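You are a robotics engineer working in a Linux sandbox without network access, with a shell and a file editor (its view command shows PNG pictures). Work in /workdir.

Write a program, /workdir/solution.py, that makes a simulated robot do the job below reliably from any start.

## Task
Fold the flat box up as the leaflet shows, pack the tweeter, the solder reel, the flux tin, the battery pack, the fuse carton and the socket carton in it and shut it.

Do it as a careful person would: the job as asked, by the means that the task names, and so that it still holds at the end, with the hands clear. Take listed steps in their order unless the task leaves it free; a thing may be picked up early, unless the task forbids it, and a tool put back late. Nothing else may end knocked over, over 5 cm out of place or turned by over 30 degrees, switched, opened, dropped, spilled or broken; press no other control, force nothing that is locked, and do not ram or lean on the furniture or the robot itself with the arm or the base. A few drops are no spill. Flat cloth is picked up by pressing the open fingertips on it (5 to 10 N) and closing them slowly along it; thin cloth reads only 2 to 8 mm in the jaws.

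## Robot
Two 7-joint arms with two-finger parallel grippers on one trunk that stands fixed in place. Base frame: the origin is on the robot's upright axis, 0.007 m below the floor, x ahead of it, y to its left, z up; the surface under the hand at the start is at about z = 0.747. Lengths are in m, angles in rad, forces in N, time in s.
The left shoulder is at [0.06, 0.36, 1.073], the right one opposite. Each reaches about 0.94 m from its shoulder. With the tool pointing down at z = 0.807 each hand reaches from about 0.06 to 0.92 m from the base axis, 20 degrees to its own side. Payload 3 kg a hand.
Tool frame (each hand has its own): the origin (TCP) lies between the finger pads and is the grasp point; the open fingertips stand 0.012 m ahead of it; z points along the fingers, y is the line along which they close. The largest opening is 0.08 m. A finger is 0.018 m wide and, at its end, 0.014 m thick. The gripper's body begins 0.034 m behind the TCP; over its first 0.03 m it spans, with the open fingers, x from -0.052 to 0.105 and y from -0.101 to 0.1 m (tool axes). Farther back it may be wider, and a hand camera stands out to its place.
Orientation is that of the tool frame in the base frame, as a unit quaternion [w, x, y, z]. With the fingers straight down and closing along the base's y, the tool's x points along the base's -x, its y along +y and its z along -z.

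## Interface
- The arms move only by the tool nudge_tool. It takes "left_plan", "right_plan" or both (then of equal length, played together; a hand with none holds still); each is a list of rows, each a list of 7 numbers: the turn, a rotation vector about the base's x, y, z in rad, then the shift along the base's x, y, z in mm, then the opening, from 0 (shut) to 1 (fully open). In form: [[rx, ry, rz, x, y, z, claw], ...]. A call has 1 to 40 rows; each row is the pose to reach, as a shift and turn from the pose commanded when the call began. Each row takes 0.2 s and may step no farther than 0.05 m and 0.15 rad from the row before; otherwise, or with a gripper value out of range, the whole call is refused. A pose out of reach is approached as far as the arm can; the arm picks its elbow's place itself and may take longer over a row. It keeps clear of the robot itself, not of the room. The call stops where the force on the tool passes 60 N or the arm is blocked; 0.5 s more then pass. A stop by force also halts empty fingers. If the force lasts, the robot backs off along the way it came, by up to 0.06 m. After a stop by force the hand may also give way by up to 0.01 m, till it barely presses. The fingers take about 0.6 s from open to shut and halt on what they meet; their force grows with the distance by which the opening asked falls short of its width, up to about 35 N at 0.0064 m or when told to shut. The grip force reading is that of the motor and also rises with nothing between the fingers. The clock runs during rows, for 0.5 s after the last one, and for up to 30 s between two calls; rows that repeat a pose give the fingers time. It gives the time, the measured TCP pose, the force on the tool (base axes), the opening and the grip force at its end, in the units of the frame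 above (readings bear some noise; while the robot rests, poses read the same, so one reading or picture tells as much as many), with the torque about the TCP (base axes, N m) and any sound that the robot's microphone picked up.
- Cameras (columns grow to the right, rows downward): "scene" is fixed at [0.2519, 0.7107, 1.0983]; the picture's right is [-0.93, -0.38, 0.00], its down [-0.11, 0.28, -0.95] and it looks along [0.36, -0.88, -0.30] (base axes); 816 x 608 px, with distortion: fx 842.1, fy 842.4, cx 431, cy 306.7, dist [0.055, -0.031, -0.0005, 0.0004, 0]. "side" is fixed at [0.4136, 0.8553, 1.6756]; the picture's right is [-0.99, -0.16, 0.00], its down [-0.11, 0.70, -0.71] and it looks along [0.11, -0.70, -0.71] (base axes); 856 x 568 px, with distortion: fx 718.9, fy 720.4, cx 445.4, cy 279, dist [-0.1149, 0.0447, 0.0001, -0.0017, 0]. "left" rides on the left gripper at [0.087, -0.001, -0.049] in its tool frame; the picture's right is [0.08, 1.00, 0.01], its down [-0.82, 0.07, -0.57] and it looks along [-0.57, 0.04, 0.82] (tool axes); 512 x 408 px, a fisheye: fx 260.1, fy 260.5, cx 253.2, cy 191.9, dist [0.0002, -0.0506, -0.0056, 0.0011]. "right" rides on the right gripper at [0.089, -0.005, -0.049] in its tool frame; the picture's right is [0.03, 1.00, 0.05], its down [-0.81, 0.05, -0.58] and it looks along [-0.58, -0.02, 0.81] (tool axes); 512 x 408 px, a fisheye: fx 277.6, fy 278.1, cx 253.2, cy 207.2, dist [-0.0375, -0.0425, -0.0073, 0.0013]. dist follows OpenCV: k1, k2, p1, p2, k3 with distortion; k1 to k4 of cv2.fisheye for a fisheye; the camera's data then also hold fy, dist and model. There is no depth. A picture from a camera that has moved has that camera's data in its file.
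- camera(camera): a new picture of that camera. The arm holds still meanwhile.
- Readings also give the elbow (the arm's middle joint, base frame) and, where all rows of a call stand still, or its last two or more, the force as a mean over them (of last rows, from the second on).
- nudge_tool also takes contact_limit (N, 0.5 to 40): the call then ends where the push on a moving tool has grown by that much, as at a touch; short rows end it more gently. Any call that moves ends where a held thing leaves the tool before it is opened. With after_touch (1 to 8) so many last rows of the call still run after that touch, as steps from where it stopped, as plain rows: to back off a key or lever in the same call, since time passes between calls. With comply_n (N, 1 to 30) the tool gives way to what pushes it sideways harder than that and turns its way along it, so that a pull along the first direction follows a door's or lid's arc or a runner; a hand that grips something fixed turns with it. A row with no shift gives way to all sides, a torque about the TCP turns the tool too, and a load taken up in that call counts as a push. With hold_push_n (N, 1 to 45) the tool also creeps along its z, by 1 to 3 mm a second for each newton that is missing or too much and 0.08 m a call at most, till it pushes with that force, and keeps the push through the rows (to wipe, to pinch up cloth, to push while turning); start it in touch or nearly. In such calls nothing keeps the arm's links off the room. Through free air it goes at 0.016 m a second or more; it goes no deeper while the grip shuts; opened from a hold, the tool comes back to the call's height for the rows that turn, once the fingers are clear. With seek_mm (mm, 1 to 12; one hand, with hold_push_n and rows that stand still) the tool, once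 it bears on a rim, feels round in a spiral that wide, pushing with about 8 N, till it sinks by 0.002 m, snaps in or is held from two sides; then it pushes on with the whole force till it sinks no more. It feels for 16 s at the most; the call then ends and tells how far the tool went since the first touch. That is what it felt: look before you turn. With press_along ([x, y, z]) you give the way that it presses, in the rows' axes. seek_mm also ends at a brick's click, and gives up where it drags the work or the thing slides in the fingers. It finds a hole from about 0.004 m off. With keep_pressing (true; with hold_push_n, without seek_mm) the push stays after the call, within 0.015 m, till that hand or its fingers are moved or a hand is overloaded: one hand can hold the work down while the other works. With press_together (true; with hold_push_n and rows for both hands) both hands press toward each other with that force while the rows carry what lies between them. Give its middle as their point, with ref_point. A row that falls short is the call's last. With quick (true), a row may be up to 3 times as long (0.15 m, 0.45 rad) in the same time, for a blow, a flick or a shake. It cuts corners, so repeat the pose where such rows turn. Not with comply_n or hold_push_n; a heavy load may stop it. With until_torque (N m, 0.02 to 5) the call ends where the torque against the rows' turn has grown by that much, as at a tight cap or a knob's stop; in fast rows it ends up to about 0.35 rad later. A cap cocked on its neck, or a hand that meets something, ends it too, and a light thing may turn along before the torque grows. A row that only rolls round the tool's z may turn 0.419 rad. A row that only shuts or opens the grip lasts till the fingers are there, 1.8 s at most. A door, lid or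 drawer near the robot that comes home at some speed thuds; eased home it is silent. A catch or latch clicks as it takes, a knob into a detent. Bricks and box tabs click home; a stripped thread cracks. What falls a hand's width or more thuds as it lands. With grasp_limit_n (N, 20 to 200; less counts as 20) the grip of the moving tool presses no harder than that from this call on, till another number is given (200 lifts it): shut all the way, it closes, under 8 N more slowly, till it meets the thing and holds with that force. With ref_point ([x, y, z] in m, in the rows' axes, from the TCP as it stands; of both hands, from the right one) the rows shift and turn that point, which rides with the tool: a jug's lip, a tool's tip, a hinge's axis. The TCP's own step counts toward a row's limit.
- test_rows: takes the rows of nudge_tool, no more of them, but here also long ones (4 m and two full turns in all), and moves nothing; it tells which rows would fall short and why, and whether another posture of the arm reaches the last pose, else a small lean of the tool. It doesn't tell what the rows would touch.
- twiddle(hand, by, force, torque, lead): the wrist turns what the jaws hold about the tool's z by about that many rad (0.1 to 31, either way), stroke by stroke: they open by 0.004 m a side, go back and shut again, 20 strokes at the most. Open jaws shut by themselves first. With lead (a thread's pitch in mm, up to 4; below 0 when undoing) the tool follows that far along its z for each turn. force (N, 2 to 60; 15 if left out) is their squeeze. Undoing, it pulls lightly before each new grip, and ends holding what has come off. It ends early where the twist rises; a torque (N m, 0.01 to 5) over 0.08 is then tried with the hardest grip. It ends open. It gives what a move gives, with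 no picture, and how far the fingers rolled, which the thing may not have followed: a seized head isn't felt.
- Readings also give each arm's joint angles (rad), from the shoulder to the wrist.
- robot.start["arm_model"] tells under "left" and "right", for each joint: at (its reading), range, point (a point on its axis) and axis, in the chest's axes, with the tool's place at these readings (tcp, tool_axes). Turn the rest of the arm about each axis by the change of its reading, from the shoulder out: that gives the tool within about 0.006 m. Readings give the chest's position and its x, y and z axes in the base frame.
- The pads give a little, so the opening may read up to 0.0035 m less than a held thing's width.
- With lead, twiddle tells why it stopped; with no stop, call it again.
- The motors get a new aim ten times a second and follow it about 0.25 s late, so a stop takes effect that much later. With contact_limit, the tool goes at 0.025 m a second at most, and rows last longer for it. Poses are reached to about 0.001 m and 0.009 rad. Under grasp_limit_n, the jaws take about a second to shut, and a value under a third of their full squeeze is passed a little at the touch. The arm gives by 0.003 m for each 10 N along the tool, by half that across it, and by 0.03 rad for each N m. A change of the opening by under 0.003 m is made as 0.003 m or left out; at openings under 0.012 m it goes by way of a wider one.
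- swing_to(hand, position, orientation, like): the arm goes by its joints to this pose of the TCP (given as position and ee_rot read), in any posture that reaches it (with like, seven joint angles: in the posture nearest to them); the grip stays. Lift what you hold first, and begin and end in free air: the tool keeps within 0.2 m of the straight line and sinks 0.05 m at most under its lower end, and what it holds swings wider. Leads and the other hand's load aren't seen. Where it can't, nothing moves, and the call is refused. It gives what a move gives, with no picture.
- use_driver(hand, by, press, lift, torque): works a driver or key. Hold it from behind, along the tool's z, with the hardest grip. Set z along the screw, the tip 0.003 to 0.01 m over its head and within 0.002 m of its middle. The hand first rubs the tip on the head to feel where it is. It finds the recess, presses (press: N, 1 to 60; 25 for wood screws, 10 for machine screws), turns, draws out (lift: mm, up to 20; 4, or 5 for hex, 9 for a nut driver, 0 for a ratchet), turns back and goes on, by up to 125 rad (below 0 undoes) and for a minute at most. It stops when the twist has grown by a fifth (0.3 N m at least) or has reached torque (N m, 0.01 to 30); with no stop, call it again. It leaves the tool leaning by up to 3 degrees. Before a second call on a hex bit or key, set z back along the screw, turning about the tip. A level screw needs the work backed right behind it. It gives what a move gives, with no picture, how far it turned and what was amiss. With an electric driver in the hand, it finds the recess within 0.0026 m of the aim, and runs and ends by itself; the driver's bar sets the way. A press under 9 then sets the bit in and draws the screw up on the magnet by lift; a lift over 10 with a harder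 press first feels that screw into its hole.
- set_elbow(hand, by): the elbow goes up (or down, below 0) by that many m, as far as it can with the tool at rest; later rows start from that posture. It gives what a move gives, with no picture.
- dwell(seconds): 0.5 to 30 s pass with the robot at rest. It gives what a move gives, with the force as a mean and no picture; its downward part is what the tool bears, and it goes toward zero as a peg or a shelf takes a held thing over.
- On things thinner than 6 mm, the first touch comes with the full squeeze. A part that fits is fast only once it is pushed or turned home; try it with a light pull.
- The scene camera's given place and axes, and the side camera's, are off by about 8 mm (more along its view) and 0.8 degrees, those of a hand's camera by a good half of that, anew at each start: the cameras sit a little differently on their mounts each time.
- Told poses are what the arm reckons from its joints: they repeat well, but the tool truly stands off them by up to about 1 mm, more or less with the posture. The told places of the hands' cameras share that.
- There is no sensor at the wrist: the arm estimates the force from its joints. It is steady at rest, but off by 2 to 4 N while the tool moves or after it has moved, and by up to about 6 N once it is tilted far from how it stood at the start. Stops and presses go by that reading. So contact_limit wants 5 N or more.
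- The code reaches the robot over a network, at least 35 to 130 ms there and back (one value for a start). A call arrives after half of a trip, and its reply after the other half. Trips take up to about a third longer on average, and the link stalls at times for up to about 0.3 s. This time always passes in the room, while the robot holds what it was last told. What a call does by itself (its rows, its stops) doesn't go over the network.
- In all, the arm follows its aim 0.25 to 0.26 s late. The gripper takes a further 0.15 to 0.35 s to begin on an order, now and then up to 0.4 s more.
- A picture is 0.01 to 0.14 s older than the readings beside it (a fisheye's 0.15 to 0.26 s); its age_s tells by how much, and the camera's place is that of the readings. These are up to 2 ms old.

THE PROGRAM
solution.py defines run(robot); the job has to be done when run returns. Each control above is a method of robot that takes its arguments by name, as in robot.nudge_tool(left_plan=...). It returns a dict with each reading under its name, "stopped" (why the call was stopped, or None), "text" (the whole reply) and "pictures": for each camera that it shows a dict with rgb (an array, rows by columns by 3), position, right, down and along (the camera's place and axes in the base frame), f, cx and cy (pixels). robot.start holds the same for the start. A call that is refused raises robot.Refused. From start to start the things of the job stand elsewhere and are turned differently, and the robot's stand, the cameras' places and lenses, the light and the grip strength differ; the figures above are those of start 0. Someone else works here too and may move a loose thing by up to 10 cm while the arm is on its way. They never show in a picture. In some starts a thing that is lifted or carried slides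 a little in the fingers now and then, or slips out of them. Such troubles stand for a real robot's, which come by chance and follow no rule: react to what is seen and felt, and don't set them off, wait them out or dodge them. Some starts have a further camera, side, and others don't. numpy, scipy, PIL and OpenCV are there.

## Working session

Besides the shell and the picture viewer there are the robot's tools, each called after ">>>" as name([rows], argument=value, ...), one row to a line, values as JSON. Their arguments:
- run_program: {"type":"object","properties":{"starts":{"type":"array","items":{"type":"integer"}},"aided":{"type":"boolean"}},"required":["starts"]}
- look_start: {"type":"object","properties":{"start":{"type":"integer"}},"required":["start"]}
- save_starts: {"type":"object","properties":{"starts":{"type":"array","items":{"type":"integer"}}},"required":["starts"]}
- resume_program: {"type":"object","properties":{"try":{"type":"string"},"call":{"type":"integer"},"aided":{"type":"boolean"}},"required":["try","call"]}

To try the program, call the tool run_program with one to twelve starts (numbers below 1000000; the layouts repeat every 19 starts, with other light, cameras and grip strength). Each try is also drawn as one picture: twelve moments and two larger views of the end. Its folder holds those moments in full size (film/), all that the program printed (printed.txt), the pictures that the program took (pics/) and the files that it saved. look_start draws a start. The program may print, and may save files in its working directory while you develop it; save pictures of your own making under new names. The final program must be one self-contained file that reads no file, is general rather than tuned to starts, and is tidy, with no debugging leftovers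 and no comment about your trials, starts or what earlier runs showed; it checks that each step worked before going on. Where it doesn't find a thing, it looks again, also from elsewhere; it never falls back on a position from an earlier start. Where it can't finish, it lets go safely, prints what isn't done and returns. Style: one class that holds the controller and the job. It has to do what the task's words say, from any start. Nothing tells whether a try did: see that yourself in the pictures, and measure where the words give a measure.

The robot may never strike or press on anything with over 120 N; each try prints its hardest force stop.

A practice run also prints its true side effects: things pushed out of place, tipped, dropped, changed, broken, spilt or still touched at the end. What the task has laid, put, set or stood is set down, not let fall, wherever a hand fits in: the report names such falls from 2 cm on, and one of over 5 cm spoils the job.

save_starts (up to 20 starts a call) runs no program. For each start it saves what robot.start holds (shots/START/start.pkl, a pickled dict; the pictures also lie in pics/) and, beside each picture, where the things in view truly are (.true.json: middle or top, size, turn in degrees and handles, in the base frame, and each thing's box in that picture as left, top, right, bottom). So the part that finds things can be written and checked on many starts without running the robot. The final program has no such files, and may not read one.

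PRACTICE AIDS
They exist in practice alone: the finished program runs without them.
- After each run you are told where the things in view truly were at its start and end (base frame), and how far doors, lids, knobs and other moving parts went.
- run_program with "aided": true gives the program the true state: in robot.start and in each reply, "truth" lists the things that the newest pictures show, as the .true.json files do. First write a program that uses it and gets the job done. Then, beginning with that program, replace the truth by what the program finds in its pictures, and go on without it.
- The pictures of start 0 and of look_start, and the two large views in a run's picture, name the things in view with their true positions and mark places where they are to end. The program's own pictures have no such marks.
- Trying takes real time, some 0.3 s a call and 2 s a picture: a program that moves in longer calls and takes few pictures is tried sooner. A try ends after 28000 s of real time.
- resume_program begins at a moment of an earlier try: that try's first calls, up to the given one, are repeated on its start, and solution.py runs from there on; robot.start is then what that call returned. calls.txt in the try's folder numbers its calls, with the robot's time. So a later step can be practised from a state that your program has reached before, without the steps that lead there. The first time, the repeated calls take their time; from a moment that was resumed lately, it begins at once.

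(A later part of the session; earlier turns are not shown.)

```bash
cd /workdir; cat dev/job.py
```

```text
from geo import *


# ---------------------------------------------------------------- poses of a hand
# A pose is (the place between the fingertips, the tool's axes, the opening).

TIP = 12.0  # from the TCP to the fingertips
FINGER = 13.5  # from a finger's pad to its back
NARROW, WIDE = 22, 80
SHOULDERS = {'left': np.array([60, 360, 0]), 'right': np.array([60, -360, 0])}
ELBOW_UP = [-.1, 0, .3, 2.3, 0, .9, .2]

# sway and twist of a finger whose corners take turns to bite an edge and to raise it
WALK = [(0, 10), (12, 10), (12, 0), (12, -10), (-12, -10), (-12, 0), (-12, 10), (0, 10)]


def facing(heading, lean_x=0, lean_y=0):
    """Tool axes with the fingers down: where the camera's side heads, and how the hand leans toward x and y."""
    return turn(Y, lean_x) @ turn(X, -lean_y) @ turn(Z, heading) @ np.diag([1.0, -1, -1])


def pose_to_base(frame, pose):
    tip, tool, gap = pose
    axes = axes_of(frame)
    return to_base(frame, tip), axes @ tool * [1, np.linalg.det(axes), 1], gap


def raised(pose, by):
    return pose[0] + by * Z, *pose[1:]


def opened(pose, gap):
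    return *pose[:2], gap


def turn_between(a, b):
    return Rotation.from_matrix(b[1] @ a[1].T).as_rotvec()


def blend(a, b, share):
    return a[0] + (b[0] - a[0]) * share, turn(turn_between(a, b), np.degrees(share)) @ a[1], a[2] + (b[2] - a[2]) * share


def tcp_of(pose):
    return pose[0] - TIP * pose[1][:, 2]


def pusher(heading, through=(0, 0, 0), finger=1):
    """Poses that set one finger's back against the box, by its distance out from a point and its height."""
    upright = facing(heading)
    along, inward = upright[:, 0], finger * upright[:, 1]

    def pose(out, z, gap=WIDE, lean=0, sway=0, twist=0):
        tool = turn(np.cross(along, inward), twist) @ turn(np.cross(Z, inward), lean) @ turn(np.cross(along, Z), sway) @ upright
        return through - out * inward + z * Z - finger * (FINGER + gap / 2) * tool[:, 1], tool, gap

    return pose


def on_face(crease, radius, angle):
    """Distance out and height of a point on the outer face of a panel that is folded by this angle."""
    return crease + radius * cosd(angle) + CARD / 2 * sind(angle), radius * sind(angle) + CARD / 2 * (1 - cosd(angle))


def on_lid(back, lid, along, inside):
    """y and z of a point that rides on the lid."""
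    slope = back + lid
    return (81.5 + 45 * cosd(back) + along * cosd(slope) - inside * sind(slope),
            CARD / 2 + 45 * sind(back) + along * sind(slope) + inside * cosd(slope))


def at_near_wing(out, back, lid):
    """A finger's back holds the near wing in."""
    tool = turn(Z, -20) @ facing(-90, 25)
    return np.array([out, *on_lid(back, lid, 122, 20)]) - tool @ [9, FINGER + WIDE / 2, 0], tool, WIDE


def astride_far_wing(out, back, lid, along=122, slant=15):
    """One pad holds the far wing in, while the other fingertip bears on the lid."""
    rise = min(90, 180 - back - lid)
    across = np.array([cosd(slant), sind(slant) * sind(rise), sind(slant) * cosd(rise)])
    down = unit(across * across[2] - Z)
    tool = np.column_stack([np.cross(across, down), across, down])
    bearing = np.array([WIDE * cosd(slant) - out, *on_lid(back, lid, along, -CARD / 2)])
    return bearing + tool @ [9, -WIDE / 2, 0], tool, WIDE


def room(obstacles, pose):
    """How far the hand stays from the obstacles, which are given by points on their tops."""
    tip, tool, gap = pose
    near = obstacles[(np.linalg.norm((obstacles - tip)[:, :2], axis=1) < 180) & (obstacles[:, 2] > tip[2] - .5)]
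    points = (np.concatenate([np.minimum(near, [np.inf, np.inf, tip[2] + up]) for up in (15, 55, 130)]) - tip) @ tool
    points[:, 1] = abs(points[:, 1])
    blocks = [((-9, gap / 2, -46), (9, gap / 2 + FINGER, 0)), ((-10, gap / 2, -46), (10, gap / 2 + 28, -28)),
              ((-32, 0, -300), (32, 101, -46)), ((-55, 0, -300), (114, 35, -46))]
    return min(np.linalg.norm(points - np.clip(points, *block), axis=1).min(initial=99) for block in blocks)


def from_shoulder(hand, points):
    """How far these points lie from a shoulder, seen from above, and the heading back to it."""
    x, y, _ = np.moveaxis(SHOULDERS[hand] - points[..., :3], -1, 0)
    return np.hypot(x, y), np.degrees(np.arctan2(y, x))


def rim_of(frame, size):
    """Points round the top of a part, which is a disc where its length and width agree."""
    ring = np.array([[cosd(a), sind(a), 2] for a in range(0, 360, 15)])
    if size[0] != size[1]:
        ring[:, :2] /= abs(ring[:, :2]).max(1, keepdims=True)
    return to_base(frame, ring * size / 2)


# half width, least y and greatest y of what the blank and the fingers need, on the move and at work
MOVING_ZONES = [(145, -180, 322), (15, -234, 376)]
WORKING_ZONES = MOVING_ZONES + [(200, -25, 25), (190, 190, 240)]
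HAND_ZONES = [(272, -60, 60), (260, 150, 280), (60, -330, 470)]


def within(zones, frame, points, margin):
    x, y, _ = np.moveaxis(to_frame(frame, points), -1, 0)
    return np.any([np.hypot(np.maximum(abs(x) - half, 0), y - np.clip(y, low, high)) < margin
                   for half, low, high in zones], axis=0)


ROUGH_SIZE = np.array([56, 56, 23])  # holds any part, however it is turned
# where each part is to lie in the box, and the heading that keeps the fingers clear of the ears there
SLOTS = {'tweeter': (50, 40, 35), 'solder reel': (-50, 40, -35), 'flux tin': (0, 42, 0),
         'battery pack': (0, -22, 0), 'fuse carton': (59, -22, 0), 'socket carton': (-59, -22, 0)}


class Job:
    """Folds the box, packs it and shuts it. Lengths are in mm and angles in degrees.

    In the box's frame, y points to the lid and x to the robot. The fore hand is the one at the front wall,
    the aft hand the one at the lid. A step that goes wrong raises RuntimeError.
    """

    def __init__(self, robot):
        self.robot, self.reply = robot, robot.start
        self.aim = {hand: self.measured(hand) for hand in HANDS}
        self.heard = ''
        self.seats = {hand: np.zeros(6) for hand in HANDS}
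        self.whites = {hand: np.ones(3) for hand in HANDS}
        self.fore, self.aft = HANDS
        self.box = self.station = self.bench = self.wood = self.heights = None
        self.angles = dict.fromkeys(PANELS, 0.0)
        self.views, self.parts, self.finished = [], {}, []

    # ------------------------------------------------------------ controller

    def measured(self, hand):
        w, *xyz = self.reply[hand + '_ee_rot']
        tool = Rotation.from_quat([*xyz, w]).as_matrix()
        return 1000 * np.array(self.reply[hand + '_position']) + TIP * tool[:, 2], tool, 1000 * self.reply[hand + '_finger_gap']

    def move(self, ways, step=40, **options):
        """Takes the hands, in time with each other, through their poses in the base frame; step is a row's length."""
        rows, last = [], self.aim
        for k in range(max(map(len, ways.values()))):
            goal = {hand: way[min(k, len(way) - 1)] for hand, way in ways.items()}
            count = max(max(np.linalg.norm(goal[hand][0] - last[hand][0]) / step,
                            np.linalg.norm(turn_between(last[hand], goal[hand])) / .145) for hand in ways)
            rows += [{hand: blend(last[hand], goal[hand], share) for hand in ways}
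                     for share in np.linspace(0, 1, int(count - 1e-6) + 2)[1:]]
            last = goal
        for first in range(0, len(rows), 40):
            part = rows[first:first + 40]
            plans = {hand + '_plan': [np.r_[turn_between(self.aim[hand], row[hand]), tcp_of(row[hand]) - tcp_of(self.aim[hand]),
                                            np.clip(row[hand][2] / WIDE, 0, 1)].tolist() for row in part] for hand in ways}
            self.reply = self.robot.nudge_tool(**plans, **options)
            self.aim.update(part[-1])
            self.heard += ''.join(line for line in self.reply['text'].splitlines() if line.startswith('heard'))
            if self.reply['stopped'] or 'out of reach' in self.reply['text']:
                self.aim = {hand: opened(self.measured(hand), self.aim[hand][2]) for hand in HANDS}
                raise RuntimeError(self.reply['stopped'] or 'out of reach')

    def work(self, ways, step=40, **options):
        """As move, with the poses in the box's frame."""
        self.move({hand: [pose_to_base(self.box, pose) for pose in way] for hand, way in ways.items()}, step, **options)

    def lower(self, poses, above=70):
        """Brings the hands down on their poses from so far above, feeling for anything in the way."""
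        if above > 28:
            self.move({hand: [raised(pose, above)] for hand, pose in poses.items()})
        self.move({hand: [raised(pose, 28)] for hand, pose in poses.items()}, 11)
        self.move({hand: [pose] for hand, pose in poses.items()}, 5, contact_limit=12)

    def come_down(self, poses, above=70):
        """As lower, with the poses in the box's frame."""
        self.lower({hand: pose_to_base(self.box, pose) for hand, pose in poses.items()}, above)

    def rise(self):
        """Lets go and lifts both hands straight up, clear of the work."""
        self.move({hand: [raised(opened(pose, min(self.measured(hand)[2] + 10, WIDE)), by)
                          for by in (0, 0, 0, max(self.box[2] + 110 - pose[0][2], 0))]
                   for hand, pose in self.aim.items()}, 12, grasp_limit_n=200)

    def tuck_elbow(self, hand, slack=.3):
        """In free air, brings an elbow that has wandered sideways back over its arm."""
        if abs(self.reply[hand + '_joint angles'][2] - ELBOW_UP[2]) > slack:
            *xyz, w = Rotation.from_matrix(self.aim[hand][1]).as_quat().tolist()
            self.reply = self.robot.swing_to(hand=hand, position=(tcp_of(self.aim[hand]) / 1000).tolist(),
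                                             orientation=[w, *xyz], like=ELBOW_UP)

    def wait(self, seconds):
        self.reply = self.robot.dwell(seconds=seconds)

    def achieve(self, task, step, *arguments):
        """Repeats a step till it reports that it has worked."""
        for _ in range(5):
            try:
                if step(*arguments):
                    return
            except RuntimeError as setback:
                print(f'Setback in {task}: {setback}')
                self.rise()
        raise RuntimeError(f'{task} failed')

    def look_from(self, poses):
        self.move({hand: [pose] * 3 for hand, pose in poses.items()})
        views = []
        for hand in poses:
            pose = self.measured(hand)
            picture = self.robot.camera(camera=hand)['pictures'][hand]
            views.append({**make_view(picture, tcp_of(pose), *pose[1:], self.seats[hand]), 'white': self.whites[hand]})
        for hand in poses:
            self.tuck_elbow(hand)
        return views

    # ------------------------------------------------------------ finding things

    def look_around(self):
        views = []
        for x, y, z, heading, tilt in ((450, 300, 1070, 0, 15), (600, 270, 1050, 25, 20), (520, 170, 1020, -65, 5)):
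            views += self.look_from({hand: (np.array([x, s * y, z]), turn(Z, s * heading) @ facing(180, tilt), WIDE)
                                     for hand, s in zip(HANDS, (1, -1))})
        return views

    def find_box(self, views, guess, span, turns):
        shifts = [np.arange(-half, half + 1, 16) for half in span]
        frames = [fit_box(views, frame, self.angles, reaches=(20, 10, 6))[0]
                  for frame in search_box(views, guess, self.angles, shifts, turns)]
        return max(frames, key=lambda frame: agreement(views, frame, self.angles))

    def gauge_height(self):
        """Feels for the blank's top with both hands."""
        heights = []
        poses = {self.fore: (np.array([0, -115, 14]), facing(0), 0), self.aft: (np.array([-60, 200, 14]), facing(0), 0)}
        self.come_down(poses)
        for depth in range(3, 34, 3):
            self.work({hand: [raised(pose, -depth)] for hand, pose in poses.items()})
            for hand in list(poses):
                if self.measured(hand)[0][2] > self.aim[hand][0][2] + 2.5:
                    heights.append(self.measured(hand)[0][2] - CARD)
                    del poses[hand]
            if not poses:
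                self.box[2] = np.mean(heights)
                return self.rise()
        raise RuntimeError('the blank was not felt')

    def survey(self):
        """Finds the blank, which also serves to calibrate the cameras, and charts the bench."""
        views = self.look_around()
        self.box = self.find_box(views[2:], np.array([600, 0, 740, 180.0]), (220, 300), np.arange(-90, 270, 6))
        self.box = fit_box(views, self.box, self.angles, calibrate=True)[0]
        if agreement(views, self.box, self.angles) < .75:
            raise RuntimeError('the flat box was not found')
        self.fore, self.aft = HANDS if cosd(self.box[3]) < 0 else HANDS[::-1]
        self.gauge_height()
        self.box = fit_box(views, self.box, self.angles, calibrate=True, level=False, reaches=(6, 4, 3))[0]
        card = to_base(self.box, lattice(np.linspace(-80, 80, 9), np.linspace(-160, 260, 20), [CARD])[:, :, 0])
        for k, hand in enumerate(HANDS):
            self.whites[hand][:] = np.nanmedian([sample(view['rgb'], project(view, card)) for view in views[k::2]], axis=(0, 1, 2))
        self.wood, self.bench, self.heights, _ = chart_bench(views, self.box)
        self.spot_parts(views)
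        for place, _ in self.parts.values():
            self.heights[(np.linalg.norm((CELLS - place[:3])[..., :2], axis=2) < 48) & (self.heights < TALL)] = 0
        self.views, self.station = views, self.work_place()

    def spot_parts(self, views, ruled_out=()):
        """Notes the rough places of the parts that were unknown or have been moved."""
        free = (morph(self.heights >= TALL, cv2.MORPH_DILATE, 9) == 0) & (to_frame(self.bench, CELLS)[..., 0] < -10)
        free &= (CELLS[..., 0] < 960) & (abs(CELLS[..., 1]) < 620)
        for place in ruled_out:
            free &= np.linalg.norm((CELLS - place[:3])[..., :2], axis=2) > 30
        for name, place in find_parts(views, self.wood, free, self.box[2]).items():
            if name not in self.parts or np.linalg.norm(self.parts[name][0][:3] - place) > 25:
                self.parts[name] = np.r_[place, 180], ROUGH_SIZE

    def inspect(self):
        """Looks at the box from both ends, for where it is and how far its creases are bent."""
        self.views = self.look_from({self.fore: pose_to_base(self.box, ((40, -150, 220), facing(-45), WIDE)),
                                     self.aft: pose_to_base(self.box, ((-70, 240, 230), facing(120), WIDE))})
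        loose = [name for name, angle in self.angles.items() if angle]
        self.box, _ = fit_box(self.views, self.box, self.angles, loose)

    def close_up(self, hand, place):
        """Looks down on this place from close by, with the other hand out of the way."""
        reach, home = from_shoulder(hand, place)
        tip = to_frame(self.bench, SHOULDERS[hand] - turn(Z, home)[:, 0] * np.clip(reach + 20, 300, 760))
< truncated lines 301-345 >
...+ FINGER) - 4, 0) * Z, tool, width + slack
                merit = min(room(obstacles, grip), 12) + slack / 5 - swivel / 50 - 7 * (width > size[1])
                grips.append((merit, width, grip))
        _, width, grip = max(grips, key=lambda entry: entry[0])
        self.lower({hand: grip})
        self.move({hand: [opened(grip, 0)] * 3}, grasp_limit_n=20)
        if abs(self.measured(hand)[2] + 1.5 - width) > 7:
            raise RuntimeError(f'the {name} was missed')
        return reach < 795 and width == size[1]

    def carry(self, hand, name, goal):
        """Takes the held part just over what lies between and sets it down, or back where it was if the goal is taken."""
        start, obstacles = self.aim[hand], self.obstacles(name)
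        obstacles = obstacles[obstacles[:, 2] < self.box[2] + TALL]
        track = np.linspace(start[0], goal[0], 30)[:, None, :2]
        below = obstacles[np.linalg.norm(obstacles[:, :2] - track, axis=2).min(0) < 55, 2]
        level = max([*below, self.box[2] + 12]) + 23
        for pose in (goal, start):
            try:
                self.move({hand: [raised(self.aim[hand], level - self.aim[hand][0][2])]}, 15)
                self.move({hand: [raised(pose, level - pose[0][2])]}, 30)
                self.lower({hand: pose}, 28)
            except RuntimeError as stop:
                print(f'Carrying the {name}: {stop}')
            if self.measured(hand)[2] < 8 or np.linalg.norm(self.aim[hand][0] - pose[0]) < 10:
                break
        self.parts[name] = np.r_[self.aim[hand][0][:2], self.box[2], 180], ROUGH_SIZE
        free = opened(self.aim[hand], self.measured(hand)[2] + 12)
        self.move({hand: [free] * 3 + [raised(free, 25)]}, 7, grasp_limit_n=200)
        self.move({hand: [raised(free, 90)]}, 20)

    def clear_away(self, name):
        if name in self.parts and not self.in_the_way(self.parts[name][0][:3], 34):
            return True
        hand = self.sight(name)
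        if self.in_the_way(self.parts[name][0][:3], 34):
            self.take(hand, name)
            self.set_aside(hand, name)
            self.sight(name)
        return not self.in_the_way(self.parts[name][0][:3], 34)

    def obstacles(self, but):
        """Points on top of all that stands on the bench, but for one part."""
        return np.concatenate([(CELLS + np.multiply.outer(self.box[2] + self.heights, Z))[self.heights > 0],
                               to_base(self.box, folded(self.angles)[0] + CARD / 2 * Z),
                               *[rim_of(*part) for name, part in self.parts.items() if name != but]])

    # ------------------------------------------------------------ making room

    def work_place(self):
        """The frame in which both arms reach all round the blank: square to the bench, near its front edge.

        The depths on offer keep the near panels' edges well off the bench's edge, on which a fingertip would catch.
        """
        def frame(depth, y):
            edge = self.bench[0] - (y - self.bench[1]) * sind(self.bench[3]) / cosd(self.bench[3])
            return np.array([edge + depth, y, self.box[2], self.box[3] + (self.bench[3] - self.box[3] + 90) % 180 - 90])

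        def cost(place):
            best_y = np.clip(100 - abs(place[0] - 490), 0, 70) if self.fore == 'left' else -110
            blocked = (within(WORKING_ZONES, place, CELLS[self.heights > 0], 10).sum()
                       + 5 * within(HAND_ZONES, place, CELLS[self.heights >= TALL], 1).sum())
            return abs(place[0] - 490) + abs(place[1] - best_y) + blocked

        return min((frame(depth, y) for depth in (160, 112, 100, 88) for y in range(-150, 111, 10)), key=cost)

    def in_the_way(self, points, margin):
        swept = [within(MOVING_ZONES, frame, points, margin) for frame in np.linspace(self.box, self.station, 12)]
        return within(WORKING_ZONES, self.station, points, margin) | np.any(swept, axis=0)

    def set_aside(self, hand, name):
        """Sets the held part down on the nearest bare wood that is out of the way and leaves room to grip it."""
        taken = np.zeros(self.heights.shape, bool)
        cells = np.int32(np.round((self.obstacles(name) - CELLS[0, 0])[:, :2] / CELL))
        taken[tuple(np.clip(cells, 0, np.array(taken.shape) - 1).T)] = True
        reach, home = from_shoulder(hand, CELLS)
        spare = np.min([CELL * ndimage.distance_transform_edt(~taken) - 62,
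                        CELL * ndimage.distance_transform_edt(self.heights < TALL) - 130,
                        -to_frame(self.bench, CELLS)[..., 0] - 55, 760 - reach, reach - 300], axis=0)
        tip, tool, _ = self.aim[hand]
        cost = np.linalg.norm((CELLS - tip)[..., :2], axis=2) - 30 * np.minimum(spare, 0) + 1e4 * self.in_the_way(CELLS, 44)
        best = np.unravel_index(cost.argmin(), cost.shape)
        pitch = np.degrees(np.arcsin(tool[2, 0]))
        self.carry(hand, name, (CELLS[best] + tip[2] * Z, turn(Z, home[best]) @ facing(0, -pitch), 0))

    def make_room(self):
        for name in PARTS:
            self.achieve(f'moving the {name} aside', self.clear_away, name)

    def slide_box(self):
        """Pushes the box to its station between a finger at each end, canted so that they ride up on the bench."""
        marks = folded(self.angles)[0]
        ends = marks[(marks[:, 2] < 4) & (abs(marks[:, 0]) < 10), 1]

        def beside(off, z):
            return {hand: pusher(0, finger=s)(end + off, z, NARROW, lean=4, sway=-10)
                    for hand, s, end in ((self.fore, -1, -ends.min()), (self.aft, 1, ends.max()))}

        self.come_down(beside(8, 5))
        self.work({hand: [beside(8, 1)[hand], beside(-2.5, 1)[hand]] for hand in HANDS}, 4)
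        frames = np.linspace(self.box, self.station, 21)
        self.move({hand: [pose_to_base(frame, pose) for frame in frames] for hand, pose in beside(-2.5, 1).items()}, 10)
        self.box = frames[-1]
        self.work({hand: [beside(6, 2)[hand], beside(6, 90)[hand]] for hand in HANDS})

    # ------------------------------------------------------------ folding

    def pin(self, hand, pose):
        """Holds the box down, with fingertips that touch it in this pose."""
        self.come_down({hand: raised(pose, 5)}, 60)
        self.work({hand: [raised(pose, -10)]}, 4)

    def raise_edge(self, hand, pose, crease, length):
        """Walks a flat panel's edge up the back of a finger, swings the panel up by it, and spreads the jaws."""
        edge = crease + length
        self.come_down({hand: pose(edge + 8, 4, NARROW)})
        self.work({hand: [pose(edge + 8, -1, NARROW, 4), pose(edge - 6, -1, NARROW, 4), pose(edge - 6, 2, NARROW)]}, 4)
        self.work({hand: [pose(edge - bite + abs(twist) / 10, 2, NARROW, sway=sway, twist=twist)
                          for bite in (6, 7.5) for sway, twist in WALK]})
        arc = [pose(crease + length * cosd(angle) - 7.5, max(2, length * sind(angle) - 6 - length / 45), NARROW)
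               for angle in (0, 14, 20, 30, 40, 48)]
        self.work({hand: arc + [opened(arc[-1], WIDE)]}, max(3, length / 14))

    def side_pushers(self, y):
        """The left hand takes the near side and the right hand the far one, with their cameras turned apart."""
        s = 1 if self.fore == 'left' else -1
        return {'left': pusher(-90 * s, y * Y, s), 'right': pusher(90 * s, y * Y, s)}

    def fold_side(self, s, y, crease, length):
        """Folds up a side wall or a wing with one hand, while the other holds the blank down across from it."""
        (hand, push), (other, brace) = list(self.side_pushers(y).items())[::s]
        ready = {hand: push(145, 90, NARROW, sway=-10), other: brace(100, 90, sway=-10)}
        ready = {each: [(tip + 50 * tool[:, 0], tool, gap)] for each, (tip, tool, gap) in ready.items()}
        self.work(ready)
        for each in HANDS:
            self.tuck_elbow(each, .15)
        hold = brace(48, CARD, lean=2.5, sway=-10)
        self.pin(other, hold)
        self.raise_edge(hand, push, crease, length)
        self.wait(1)
        self.work({hand: [push(crease + 33, length - 14, NARROW)] * 3}, 8)
        self.work({hand: [push(crease + 35, 70, NARROW)] + ready[hand], other: [raised(hold, 60)] + ready[other]}, 20)

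    def set_sides(self, tops):
        """Bends both side walls far over, so that they spring back upright."""
        push = self.side_pushers(0)
        start = {hand: pose(138, 26, NARROW) for hand, pose in push.items()}
        self.come_down(start, 70)
        self.work({hand: [pose(120, 30, NARROW), pose(88, 32)] for hand, pose in push.items()}, 5)
        arcs = {hand: [pose(*on_face(96.5, 36, angle), lean=-6) for angle in np.linspace(105, top, 5)]
                for (hand, pose), top in zip(push.items(), tops)}
        self.work(arcs, 5)
        self.wait(4)
        self.work({hand: arc[::-1] + [raised(start[hand], z) for z in (8, 8, 8, 70)] for hand, arc in arcs.items()}, 12)
        self.angles.update({'side+': 88, 'side-': 88})

    def pin_floor(self):
        self.pin(self.aft, (np.array([0, 60, CARD + 2]), facing(90, 0, 14), WIDE))

    def pin_front_wall(self, x):
        self.pin(self.fore, (np.array([x, -78, 50]), facing(-90, 0, -14), WIDE))

    def fold_ear(self, s, end, top):
        """Swings an ear in with the shut fingers, far enough that it springs back square; end is -1 at the front."""
        tag = '+' if s > 0 else '-'
        hand = self.fore if end < 0 else self.aft
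        hinge = np.array([s * (96.5 + 35 * cosd(self.angles['side' + tag])), end * 78.4, 24])

        def pose(angle, off=0):
            along, behind = np.array([-s * sind(angle), end * cosd(angle), 0]), np.array([s * cosd(angle), end * sind(angle), 0])
            off += 4.5 + 11 * abs(cosd(angle)) + 6 * abs(sind(angle))
            return hinge + 42 * along + off * behind, facing(90 * end, 0, 10 * end), 0

        if end < 0:
            self.pin_floor()
        else:
            self.pin_front_wall(-20 * s)
        self.come_down({hand: pose(0, 8)}, 60)
        self.work({hand: [pose(angle) for angle in np.linspace(0, top, 11)]}, 12)
        self.wait(4)
        self.work({hand: [pose(angle) for angle in np.linspace(top, 70, 5)] + [raised(pose(70), 60)]}, 20)
        self.rise()
        self.angles[('front ear' if end < 0 else 'back ear') + tag] = .6 * top

    def fold_front(self):
        """Raises the front wall, rolls the inner wall over the ears and presses its tabs home."""
        push = pusher(0, finger=-1)
        self.pin_floor()
        self.raise_edge(self.fore, push, 81.5, 95.5)
        self.work({self.fore: [push(out, z, lean=lean) for out, z, lean in (
            (100, 78, 0), (79, 88, 0), (62, 85, 0), (52, 75, 0), (51, 66, -4), (46, 57, -8), (42, 50, -10), (36, 48, -10))]}, 6)
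        self.work({self.aft: [((0, 70, 20), facing(90, 0, 14), WIDE), ((0, 200, 100), facing(90), WIDE)]}, 15)
        pinch = [push(out - FINGER, z, 84.5 - out, lean) for out, z, lean in (
            (49.5, 36, -5), (49, 22, 0), (55, 16, 0), (63.5, 12, 0), (70, 11, 0))]
        grip = (np.array([0, -78, 12]), facing(0), 0)
        for pose in pinch:
            self.squeeze([pose])
        self.squeeze([grip] * 4, grasp_limit_n=20)
        self.heard = ''
        for depth in (5, 9, 12, 15, 18):
            if self.heard.count('click') < 2:
                self.squeeze([raised(grip, -depth)])
        self.squeeze([raised(grip, -2)])
        self.squeeze([opened(grip, 30), raised(opened(grip, 30), 25)], grasp_limit_n=200)
        self.rise()
        self.angles.update({'front': 90, 'top': 80, 'inner': 99, 'side+': 89, 'side-': 89, 'front ear+': 90, 'front ear-': 90})

    def squeeze(self, way, **options):
        """Moves the fore hand slowly about the double wall, whose giving way reads as a lost grip."""
        for _ in range(3):
            try:
                return self.work({self.fore: way}, 4, **options)
            except RuntimeError as stop:
                if 'left the tool' not in str(stop):
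                    raise

    def fold_back(self):
        """Raises the back wall by the lid, and lays the lid out again for its wings and flap."""
        corner, middle = pusher(0, -112 * X), pusher(0, -45 * X)

        def by_wing(out, z, gap=WIDE, lean=0, sway=0, twist=0):
            return corner(out, z, gap, lean, sway + 6 * min(z / 110, 1), twist - 17 * max(1 - z / 130, 0))

        self.pin_front_wall(0)
        self.raise_edge(self.aft, by_wing, 81.5, 186.5)
        self.work({self.aft: [by_wing(77.5 + 185 * cosd(angle), 187 * sind(angle) - 10) for angle in (65, 75, 85)]}, 12)
        over = [corner(*on_lid(back, lid, along, -CARD / 2), lean=lean, sway=6) for back, lid, along, lean in (
            (45, 15, 140, 0), (60, 28, 128, 0), (68, 32, 122, 0), (76, 34, 115, -5), (84, 36, 115, -10), (90, 41, 115, -10))]
        self.work({self.aft: over[2:]}, 10)
        down = [middle(radius * cosd(angle) - 25.5, CARD + radius * sind(angle)) for angle, radius in (
            (80, 212), (65, 208), (50, 200), (35, 192), (20, 190), (8, 190), (2, 190))]
        self.work({self.aft: over[-2::-1] + [corner(200, 260), middle(10, 255)] + down}, 20)
        self.work({self.aft: [middle(164.5, 1)]}, 4)
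        self.wait(4)
        self.work({self.aft: down[-2:2:-1]}, 20)
        self.rise()
        self.angles.update({'back': 3, 'lid': 5})

    def fold_flap(self, top):
        push, hold = pusher(0, -35 * X), (np.array([-35, 150, CARD + 2]), facing(-90, 0, -12), WIDE)
        self.work({self.aft: [push(327, 120, NARROW)]})
        self.pin(self.fore, hold)
        self.raise_edge(self.aft, push, 279.6, 39.4)
        arc = [push(*on_face(279.6, 31, angle)) for angle in (70, 90, 110, 125, 140, 150)]
        self.work({self.aft: arc[3:]}, 4)
        self.work({self.fore: [raised(hold, 20), ((-35, 130, 90), *hold[1:]), ((0, -40, 90), *hold[1:])]}, 15)
        self.work({self.aft: [push(*on_face(279.6, 31, top))]}, 3)
        self.wait(4)
        self.work({self.aft: arc[::-1] + [push(305, 80)]}, 8)
        self.angles['flap'] = 94

    def steps(self):
        def wing(s):
            self.fold_side(s, 214, 92, 38)
            self.angles['wing+' if s > 0 else 'wing-'] = 57

        def side(s):
            self.fold_side(s, 0, 96.5, 45.5)
            self.angles['side+' if s > 0 else 'side-'] = 55

        return [('room', self.make_room), ('slide', self.slide_box), ('side+', lambda: side(1)), ('side-', lambda: side(-1)),
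                ('sides', lambda: self.set_sides((153, 153))),
                ('fe+', lambda: self.fold_ear(1, -1, 136)), ('fe-', lambda: self.fold_ear(-1, -1, 136)),
                ('front', self.fold_front),
                ('be+', lambda: self.fold_ear(1, 1, 157)), ('be-', lambda: self.fold_ear(-1, 1, 157)),
                ('back', self.fold_back), ('wing+', lambda: wing(1)), ('wing-', lambda: wing(-1)),
                ('flap', lambda: self.fold_flap(164))]
```

```bash
cd /workdir; sed -n 296,350p dev/job.py
```

```text
    def close_up(self, hand, place):
        """Looks down on this place from close by, with the other hand out of the way."""
        reach, home = from_shoulder(hand, place)
        tip = to_frame(self.bench, SHOULDERS[hand] - turn(Z, home)[:, 0] * np.clip(reach + 20, 300, 760))
        tip = to_base(self.bench, [tip[0], min(tip[1], -135), 130])
        other = HANDS[hand == 'left']
        self.move({other: [(SHOULDERS[other] * .95 + [380, 0, self.box[2] + 250], facing(180), WIDE)],
                   hand: [(np.r_[self.aim[hand][0][:2], tip[2]], facing(180), WIDE)]})
        return self.look_from({hand: (tip, facing(home), WIDE)})[0]

    def refit(self, view, name, span):
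        """Updates a part's frame and size, if it shows in this picture within the span of where it was."""
        others = [place for other, (place, _) in self.parts.items() if other != name]
        found = fit_part(view, name, self.parts[name][0], self.wood, others, span)
        if found:
            self.parts[name] = found
        return bool(found)

    def sight(self, name):
        """Finds a part exactly, and its neighbours. Returns the hand that is over it."""
        ruled_out = []
        for _ in range(5):
            if name not in self.parts:
                self.spot_parts(self.look_around(), ruled_out)
            if name in self.parts:
                place = self.parts[name][0]
                hand = HANDS[int(place[1] < 0)]
                view = self.close_up(hand, place)
                if not self.refit(view, name, 135):
                    ruled_out.append(self.parts.pop(name)[0])
                elif np.linalg.norm(self.parts[name][0][:2] - place[:2]) < 25:
                    for other, (at, _) in self.parts.items():
                        if other != name and np.linalg.norm(at[:2] - place[:2]) < 110:
                            self.refit(view, other, 55)
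                    return hand
        raise RuntimeError(f'the {name} was not found')

    def take(self, hand, name):
        """Grips a part where there is most room. Returns whether that grip is fit for packing."""
        place, size = self.parts[name]
        reach, home = from_shoulder(hand, place)
        lean = turn(turn(Z, home)[:, 1], np.clip((reach - 785) / 5, 0, 16))
        tip = place[:3] + (1.5 if name == 'solder reel' else 5) * Z
        obstacles, grips = self.obstacles(name), []
        for by in range(0, 360, 10 if size[0] == size[1] else 90):
            swivel, width = abs((place[3] + by - home + 180) % 360 - 180), size[int(by % 180 == 0)]
            tool = lean @ facing(place[3] + by)
            for slack in (22, 12) * bool(swivel < 100):
                grip = tip + max(abs(tool[2, 1]) * ((width + slack) / 2 + FINGER) - 4, 0) * Z, tool, width + slack
                merit = min(room(obstacles, grip), 12) + slack / 5 - swivel / 50 - 7 * (width > size[1])
                grips.append((merit, width, grip))
        _, width, grip = max(grips, key=lambda entry: entry[0])
        self.lower({hand: grip})
        self.move({hand: [opened(grip, 0)] * 3}, grasp_limit_n=20)
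```

```bash
cd /workdir; cat dev/geo.py
```

```text
import cv2
import numpy as np
from scipy import ndimage
from scipy.optimize import least_squares, linear_sum_assignment
from scipy.spatial.transform import Rotation

X, Y, Z = np.eye(3)
HANDS = ('left', 'right')


# ---------------------------------------------------------------- geometry

def sind(a):
    return np.sin(np.radians(a))


def cosd(a):
    return np.cos(np.radians(a))


def unit(v):
    return v / (np.linalg.norm(v, axis=-1, keepdims=True) + 1e-9)


def turn(axis, degrees=1.0):
    return cv2.Rodrigues(np.asarray(axis, float) * np.radians(degrees))[0]


def axes_of(frame):
    """A frame is (x, y, z, yaw). It is mirrored where need be, so that its x always points to the robot."""
    return turn(Z, frame[3]) * [1 if cosd(frame[3]) < 0 else -1, 1, 1]


def to_base(frame, points):
    return np.asarray(points, float) @ axes_of(frame).T + frame[:3]


def to_frame(frame, points):
    return (np.asarray(points, float) - frame[:3]) @ axes_of(frame)


def lattice(*axes):
    return np.stack(np.meshgrid(*axes, indexing='ij'), -1)


# ---------------------------------------------------------------- the box

def cutting_plan():
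    """Each panel's parent and outline in the flat blank; its crease joins the first and last corner."""
    def band(*half):
        return np.array([*half, *[(-x, y) for x, y in half[::-1]]])

    plan = {'floor': (None, band((96.5, -81.5), (96.5, 81.5))),
            'front': ('floor', band((97.5, -81.5), (97.5, -126.5))),
            'top': ('front', band((94, -126.5), (94, -133.6))),
            'inner': ('top', band((94, -133.6), (92, -177), (70, -177), (70, -179.5), (37, -179.5), (37, -177))),
            'back': ('floor', band((96.5, 81.5), (96.5, 126.5))),
            'lid': ('back', band((93, 126.5), (93, 279.6))),
            'flap': ('lid', band((88.5, 279.6), (76.5, 319)))}
    for s, tag in ((1, '+'), (-1, '-')):
        for name, parent, corners in (
                ('side', 'floor', [(96.5, -78.4), (142, -78.4), (142, 78.4), (96.5, 78.4)]),
                ('front ear', 'side' + tag, [(99.5, -78.4), (99.5, -137.5), (129.5, -137.5), (140.5, -117), (140.5, -78.4)]),
                ('back ear', 'side' + tag, [(99.5, 78.4), (99.5, 132), (129.5, 132), (140.5, 112), (140.5, 78.4)]),
                ('wing', 'lid', [(92, 133), (106, 140), (118, 152), (126, 165), (130, 177), (130, 261.5), (92, 275)])):
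            plan[name + tag] = (parent, np.array(corners) * [s, 1])
    return plan


PANELS = cutting_plan()
CARD = 3.0


def edge_marks(corners, spacing=6.0):
    """Points along a panel's outline, in its middle plane, with their outward directions."""
    sense = np.sign(cv2.contourArea(np.float32(corners), oriented=True))
    points, outward = [], []
    for a, b in zip(corners, np.roll(corners, -1, 0)):
        n = int(np.ceil(np.linalg.norm(b - a) / spacing))
        points += [[*(a + (b - a) * (k + .5) / n), CARD / 2] for k in range(n)]
        outward += [sense * np.cross([*unit(b - a), 0], Z)] * n
    return np.array(points), np.array(outward)


MARKS = {name: edge_marks(corners) for name, (_, corners) in PANELS.items()}
OWNER = np.concatenate([[name] * len(points) for name, (points, _) in MARKS.items()])
CREASES = {name: (np.array([*c[0], CARD / 2]), np.sign(cv2.contourArea(np.float32(c), oriented=True))
                  * np.array([*unit(c[0] - c[-1]), 0])) for name, (_, c) in PANELS.items()}


def folded(angles):
    """The edge marks of the box with these crease angles: places, outward directions, face normals."""
    placed, marks = {None: (np.eye(3), np.zeros(3))}, []
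    for name, (parent, _) in PANELS.items():
        R, t = placed[parent]
        pivot, axis = CREASES[name]
        fold = turn(axis, angles.get(name, 0))
        R, t = placed[name] = R @ fold, t + R @ (pivot - fold @ pivot)
        points, outward = MARKS[name]
        marks.append([points @ R.T + t, outward @ R.T, np.tile(R[:, 2], (len(points), 1))])
    return np.concatenate(marks, axis=1)


# ---------------------------------------------------------------- pictures

def eye(view):
    """The camera's place and axes, corrected for how it sits on its bracket."""
    return view['at'] + view['axes'] @ view['seat'][:3], view['axes'] @ turn(view['seat'][3:])


def project(view, points):
    at, axes = eye(view)
    x, y, z = np.moveaxis((points - at) @ axes, -1, 0)
    r = np.hypot(x, y) + 1e-9
    angle = np.minimum(np.arctan2(r, z), 1.2)
    scale = angle * np.polyval([*view['dist'][::-1], 1], angle ** 2) / r
    return np.stack([x * scale * view['f'] + view['cx'], y * scale * view['fy'] + view['cy']], -1)


def sample(image, pixels):
    pixels = np.float32(pixels)
    return cv2.remap(image, pixels[..., 0], pixels[..., 1], cv2.INTER_LINEAR, borderValue=(np.nan,) * 4)


def make_view(picture, tcp, tool, gap, seat):
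    """A hand camera's picture, blanked outside the lens and where the hand itself shows."""
    view = {key: picture[key] for key in ('f', 'fy', 'cx', 'cy', 'dist')}
    view.update(at=np.array(picture['position']) * 1000, seat=seat,
                axes=Rotation.from_matrix(np.column_stack([picture[k] for k in ('right', 'down', 'along')])).as_matrix())
    rgb = cv2.GaussianBlur(np.float32(picture['rgb']), (0, 0), .7)
    clear = np.zeros(rgb.shape[:2], np.uint8)
    cv2.circle(clear, (round(view['cx']), round(view['cy'])), round(.47 * rgb.shape[1]), 1, -1)
    for s in (1, -1):
        for ys, zs in (((gap / 2 - 6, gap / 2 + 21), (-12, 20)), ((gap / 2 - 6, gap / 2 + 36), (-34, -4)), ((0, 110), (-45, -27))):
            corners = lattice([-10, 14], s * np.linspace(*ys, 4), zs).reshape(-1, 3) @ tool.T + tcp
            cv2.fillConvexPoly(clear, cv2.convexHull(np.int32(project(view, corners))), 0)
    rgb[clear == 0] = np.nan
    view.update(rgb=rgb, grey=rgb.mean(2))
    return view


def outline(view, frame, angles, whole=False):
    """The marks on the box's silhouette: their numbers, face offsets, pixels and outward pixel directions."""
    points, outward, normal = folded(angles)
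    facing = (unit(to_frame(frame, eye(view)[0]) - points) * normal).sum(1)
    offset = np.sign(facing)[:, None] * CARD / 2
    points = points + normal * offset
    pixels, ahead, out = project(view, to_base(frame, [points, points + np.cross(normal, outward), points + outward]))
    across = unit((ahead - pixels)[:, ::-1] * [1, -1])
    across *= np.sign((across * (out - pixels)).sum(1))[:, None]
    drawn = pixels - pixels.min(0) + 8
    covered = np.zeros(np.int32(drawn.max(0) + 9)[::-1], np.float32)
    for name in PANELS:
        cv2.fillPoly(covered, [np.int32(np.round(drawn[OWNER == name]))], 1)
    beyond = sample(covered, drawn[:, None] + across[:, None] * np.array([[2.5], [5]]))
    seen = sample(view['grey'], pixels[:, None] + across[:, None] * np.array([[-4], [4]]))
    keep = np.flatnonzero((beyond.max(1) < .5) & (whole | np.isfinite(seen).all(1)) & (abs(facing) > .15))
    return keep, offset[keep], pixels[keep], across[keep]


def find_edges(view, pixels, across, reach):
    """Along each direction, the offset of the best step from light to dark, and whether there is one."""
    steps = np.arange(-reach - 1, reach + 1.1, .25)
    line = sample(view['grey'], pixels[:, None] + across[:, None] * steps[:, None])
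    drop = cv2.GaussianBlur(np.nan_to_num(line[:, :-8] - line[:, 8:]), (7, 1), 0)
    best = (drop * (1 - .4 * (steps[4:-4] / reach) ** 2)).argmax(1)
    rows = np.arange(len(best))
    return steps[best + 4], (drop[rows, best] > .08 * line[rows, best]) & (abs(steps[best + 4]) < reach)


def search_box(views, frame, angles, shifts, turns):
    """The few frames, among these shifts and turns, whose silhouette is lightest inside and darkest outside."""
    points, outward, _ = folded(angles)
    shifts = lattice(*shifts, [0]).reshape(-1, 1, 3)
    score = np.zeros((len(turns), len(shifts)))
    for view in views:
        keep = outline(view, frame, angles, whole=True)[0][::7]
        for i, by in enumerate(turns):
            inside, outside = (sample(view['grey'], project(view, shifts + to_base(frame + [0, 0, 0, by], marks)))
                               for marks in points[keep] + np.multiply.outer([-10, 10], outward[keep]))
            score[i] += np.nansum(np.clip(np.log((inside + 4) / (outside + 4)), -.3, .5), axis=1)
    return [frame + [*shifts[score[i].argmax(), 0], turns[i]] for i in np.argsort(-score.max(1))[:6]]


def fit_box(views, frame, angles, loose=(), calibrate=False, level=True, reaches=(16, 8, 4, 3)):
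    """Fits the frame and the loose creases to the pictures; with calibrate, also the height and the cameras' seats."""
    seats = list({id(view['seat']): view['seat'] for view in views}.values()) if calibrate else []
    prior = np.concatenate([frame, [angles[name] for name in loose], np.zeros(6 * len(seats))])
    spread = np.concatenate([[30, 30, 20 if calibrate and level else .01, 10], [10] * len(loose), [3, 3, 5, .35, .35, .35] * len(seats)])
    state = np.concatenate([prior[:4 + len(loose)], *seats])

    def unpack(values):
        for seat, part in zip(seats, values[4 + len(loose):].reshape(-1, 6)):
            seat[:] = part
        return values[:4], {**angles, **dict(zip(loose, values[4:]))}

    def misfit(values):
        now, bends = unpack(values)
        points, _, normal = folded(bends)
        errors = [((project(view, to_base(now, points[keep] + normal[keep] * offset)) - goal) * across).sum(1)
                  for view, keep, offset, goal, across in matches]
        errors = np.concatenate([[], *errors]) / (reach / 6)
        return np.concatenate([np.sign(errors) * np.sqrt(np.log1p(errors ** 2)), 2 * (values - prior) / spread])

    for reach in reaches:
        matches = []
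        for view in views:
            keep, offset, pixels, across = outline(view, *unpack(state))
            if len(keep):
                shift, ok = find_edges(view, pixels, across, reach)
                matches.append((view, keep[ok], offset[ok], (pixels + across * shift[:, None])[ok], across[ok]))
        state = least_squares(misfit, state, x_scale='jac', ftol=1e-3, max_nfev=12).x
    return unpack(state)


def agreement(views, frame, angles, names=tuple(PANELS)):
    """The share of the named panels' silhouette that lies on an edge in the pictures."""
    hits = []
    for view in views:
        keep, _, pixels, across = outline(view, frame, angles)
        if len(keep):
            hits += list(find_edges(view, pixels, across, 2)[1][np.isin(OWNER[keep], names)])
    return sum(hits) / max(len(hits), 4)


# ---------------------------------------------------------------- the bench and the parts

CELL = 4.0
TALL = 400
CELLS = lattice(np.arange(200, 1060, CELL), np.arange(-800, 720, CELL), [0.0])[:, :, 0]

# hue (None for black), usual size, whether round, share of the height (from the top) that has the hue
PARTS = {'tweeter': (None, (42, 42, 19), True, .3),
         'solder reel': (133, (42, 42, 20), True, 1),
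         'flux tin': (48, (41, 41, 18), True, .3),
         'battery pack': (221, (52, 30, 16), False, 1),
         'fuse carton': (0, (47, 30, 18), False, .8),
         'socket carton': (23, (48, 32, 20), False, .8)}


def morph(image, operation, cells):
    return cv2.morphologyEx(np.float32(image), operation, cv2.getStructuringElement(cv2.MORPH_ELLIPSE, (cells, cells)))


def colours(view, points):
    """The colours at these points, as shares of the card's white."""
    return np.float32(sample(view['rgb'], project(view, points)) / view['white'])


def against(rgb, wood):
    """How much lighter than the wood these colours are, and how their tint differs (logarithms)."""
    ratio = np.log((rgb + .02) / (wood + .02))
    return ratio.mean(-1), ratio - ratio.mean(-1, keepdims=True)


def unlike(rgb, wood):
    """Over 1 for colours that the wood does not take on, even in a shadow."""
    light, tint = against(rgb, wood)
    return np.nan_to_num(np.hypot(np.maximum(light / .3, -light / .7), np.linalg.norm(tint, axis=-1) / .13))


def likeness(rgb, hue, wood):
    """How strongly each pixel shows a part's colour."""
    if hue is None:
        light, tint = against(rgb, wood)
        dark = np.clip(.1 - light - np.clip(tint @ [1, 0, -1], -.4, .4), 0, 1.2) / 2
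        return np.nan_to_num(dark * np.clip(2 - np.ptp(rgb, axis=-1) / .12, 0, 1))
    h, s, v = cv2.split(cv2.cvtColor(np.nan_to_num(rgb), cv2.COLOR_RGB2HSV))
    floor, width, gain = (np.ptp(wood), 22, 1) if hue < 90 else (.03, 45, 2)
    return gain * np.maximum(s * v - floor, 0) * np.exp(-(((h - hue + 180) % 360 - 180) / width) ** 2)


def score_parts(views, wood, height):
    """For each part and cell, how much a patch of that part's colour and size shows there, white print included."""
    total, weights = 0, .01
    for view in views:
        top = colours(view, CELLS + [0, 0, height + 17])
        nearness = 300 / np.linalg.norm(CELLS + [0, 0, height] - view['at'], axis=2)
        weight = morph(np.isfinite(top[..., 0]), cv2.MORPH_ERODE, 13) * nearness ** 4
        white = np.nan_to_num(np.maximum(top[..., 2] - wood[2] - .05, 0))
        patches = []
        for hue, _, disc, _ in PARTS.values():
            patch = likeness(top, hue, wood)
            if hue is not None:
                patch = np.minimum(morph(patch, cv2.MORPH_DILATE, 9), patch + 2 * white)
            patch = morph(patch, cv2.MORPH_CLOSE, 5)
            patches.append(cv2.GaussianBlur(morph(patch, cv2.MORPH_OPEN, 7) - morph(patch, cv2.MORPH_OPEN, 19), (0, 0), 2.5))
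        total, weights = total + weight * np.array(patches), weights + weight
    return np.float32(total / weights)


def find_parts(views, wood, allowed, height):
    """Where the parts are, of those that show."""
    scores = score_parts(views, wood, height)
    best = scores.max(0)
    rows, cols = np.nonzero((best == morph(best, cv2.MORPH_DILATE, 13)) & (best > .06) & allowed)
    table = scores[:, rows, cols]
    return {list(PARTS)[i]: CELLS[rows[j], cols[j]] + [0, 0, height]
            for i, j in zip(*linear_sum_assignment(-table)) if table[i, j] > .06}


def fit_silhouette(hull, slant, size, disc):
    """Fits a disc or a block of about this size, seen at a slant, to an outline: misfit, middle, yaw and scale."""
    angles, yaws = np.arange(0, 360, 6), np.arange(90, 270, 2)[:, None]
    ways = np.column_stack([cosd(angles), sind(angles)])
    extent = (hull @ ways.T).max(0)
    middle = 2 * extent @ ways / len(ways)
    extent = extent - ways @ middle - size[2] / 2 * abs(ways @ slant)
    radius = size[0] / 2 if disc else 2
    models = radius + (size[0] / 2 - radius) * abs(cosd(angles - yaws)) + (size[1] / 2 - radius) * abs(sind(angles - yaws))
    scales = np.clip(models @ extent / (models ** 2).sum(1), .88, 1.14)
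    misfits = np.sqrt(np.mean((extent - scales[:, None] * models) ** 2, axis=1))
    best = misfits.argmin()
    return misfits[best], middle, yaws[best, 0], scales[best]


def fit_part(view, name, near, wood, others, span=125):
    """The frame and the size, as it lies, of a part that shows near this place and not at the others' places; or None."""
    hue, (length, width, height), disc, share = PARTS[name]
    faces = [((length, width, height), disc, share), ((length, height * (share if disc else 1), width), False, 1 - disc * .7),
             ((width, height, length), False, 1 - disc * .7)]
    middle = near[:3] + height / 2 * Z
    top = colours(view, lattice(*[np.arange(-span, span)] * 2, [0])[:, :, 0] + middle)
    like = cv2.GaussianBlur(likeness(top, hue, wood), (0, 0), .8)
    like = cv2.morphologyEx(like, cv2.MORPH_TOPHAT, np.ones((61, 61)))
    whole = cv2.erode(np.uint8(np.isfinite(top[..., 0])), None, iterations=2, borderValue=0)
    fits = []
    for peak in like[(like == ndimage.maximum_filter(like, 41)) & (like > .15)]:
        level = np.uint8(like > (.5 if hue is None else .3) * peak)
        labels = ndimage.label(cv2.morphologyEx(level, cv2.MORPH_CLOSE, np.ones((5, 5))))[0]
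        patch = labels == labels[like == peak][0]
        hull = cv2.convexHull(np.argwhere(patch))[:, 0] - span + middle[:2]
        slant = (hull.mean(0) - view['at'][:2]) / (view['at'][2] - middle[2])
        for k, (size, round_face, shown) in enumerate(faces):
            misfit, place, yaw, scale = fit_silhouette(hull, slant * shown, size, round_face)
            place -= slant * (size[2] * (1 - shown / 2) - height / 2) * (not disc or round_face)
            if misfit < 2.5 and whole[patch].all() and all(np.linalg.norm(place - other[:2]) > 22 for other in others):
                doubt = misfit + .4 * (k > 0) + np.linalg.norm(place - near[:2]) / 100 - 2 * peak
                fits.append((doubt, (np.r_[place, near[2], yaw], scale * np.maximum(size, height))))
    return min(fits, key=lambda fit: fit[0])[1] if fits else None


def find_rim(tops, through, heading, offsets, turns, half):
    """The straight line of strongest colour change near a given one: a point on it and its inward heading."""
    def strength(offset, by):
        inward = turn(Z, heading + by)
        line = through + inward[:, 0] * offset + np.outer(np.arange(-half, half, 8), inward[:, 1])
        cells = (line + np.multiply.outer([6, -6], inward[:, :1].T) - CELLS[0, 0])[..., 1::-1] / CELL
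        light, tint = against(*np.concatenate([sample(top, cells) for top in tops], axis=1))
        steps = np.column_stack([light, 4 * tint])[np.isfinite(light)]
        return np.linalg.norm(np.median(steps, axis=0)) if len(steps) > 40 else 0

    offset, by = max(lattice(offsets, turns).reshape(-1, 2), key=lambda line: strength(*line))
    return through + turn(Z, heading + by)[:, 0] * offset, heading + by


def smooth_wood(top, where):
    """The colour that bare wood would have in each cell of this picture."""
    x, y, _ = np.moveaxis(CELLS / 1000, -1, 0)
    where = where & np.isfinite(top[..., 0])
    x, y = np.clip(x, x[where].min(), x[where].max()), np.clip(y, y[where].min(), y[where].max())
    terms, logs = np.stack([x ** 0, x, y, x * x, x * y, y * y], -1), np.log(top + .02)
    fit = np.median(logs[where], axis=0)
    for _ in range(4):
        error = np.linalg.norm(logs - fit, axis=2)
        near = where & (error <= np.percentile(error[where], 75))
        fit = terms @ np.linalg.lstsq(terms[near], logs[near], rcond=None)[0]
    return np.exp(fit) - .02


def chart_bench(views, frame):
    """The wood's colour, the bench's frame at its front right corner, and how high things may stand on each cell."""
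    blank = np.zeros(CELLS.shape[:2], np.uint8)
    marks = (to_base(frame, folded({})[0]) - CELLS[0, 0])[:, 1::-1] / CELL
    for name in PANELS:
        cv2.fillPoly(blank, [np.int32(np.round(marks[OWNER == name]))], 1)
    blank = morph(blank, cv2.MORPH_DILATE, 7) > 0
    tops = [np.where(blank[..., None], np.nan, colours(view, CELLS + [0, 0, frame[2]])) for view in views]

    front, heading = find_rim(tops, 255 * X, 0, np.arange(0, frame[0] - 310, 4), np.arange(-14, 15), 500)
    deep = turn(Z, heading)[:, 0]
    end, _ = find_rim(tops, front + 220 * deep, heading + 90, np.arange(-780, -430, 4), [0], 200)
    bench = np.array([*(end - 220 * deep)[:2], frame[2], heading + 180])
    ahead, beyond, _ = np.moveaxis(to_frame(bench, CELLS), -1, 0)

    open_bench = (ahead < -8) & (beyond < -8) & ~blank
    wood = np.nanmedian(np.array(tops)[:, open_bench & (ahead > -380)], axis=(0, 1))
    even = [top / smooth_wood(top, open_bench & (ahead > -400)) * wood for top in tops]
    top = np.ma.median(np.ma.masked_invalid(even), axis=0).filled(np.nan)
    taken = open_bench & (unlike(top, wood) > 1)
    bulky = morph(morph(taken, cv2.MORPH_CLOSE, 3), cv2.MORPH_OPEN, 19)
    bulky = morph(morph(bulky, cv2.MORPH_DILATE, 11) * taken, cv2.MORPH_CLOSE, 15)
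    heights = np.where((bulky > 0) | (beyond > 0), TALL, 16 * ndimage.binary_opening(taken, np.ones((2, 2))))
    return wood, bench, heights, top
```

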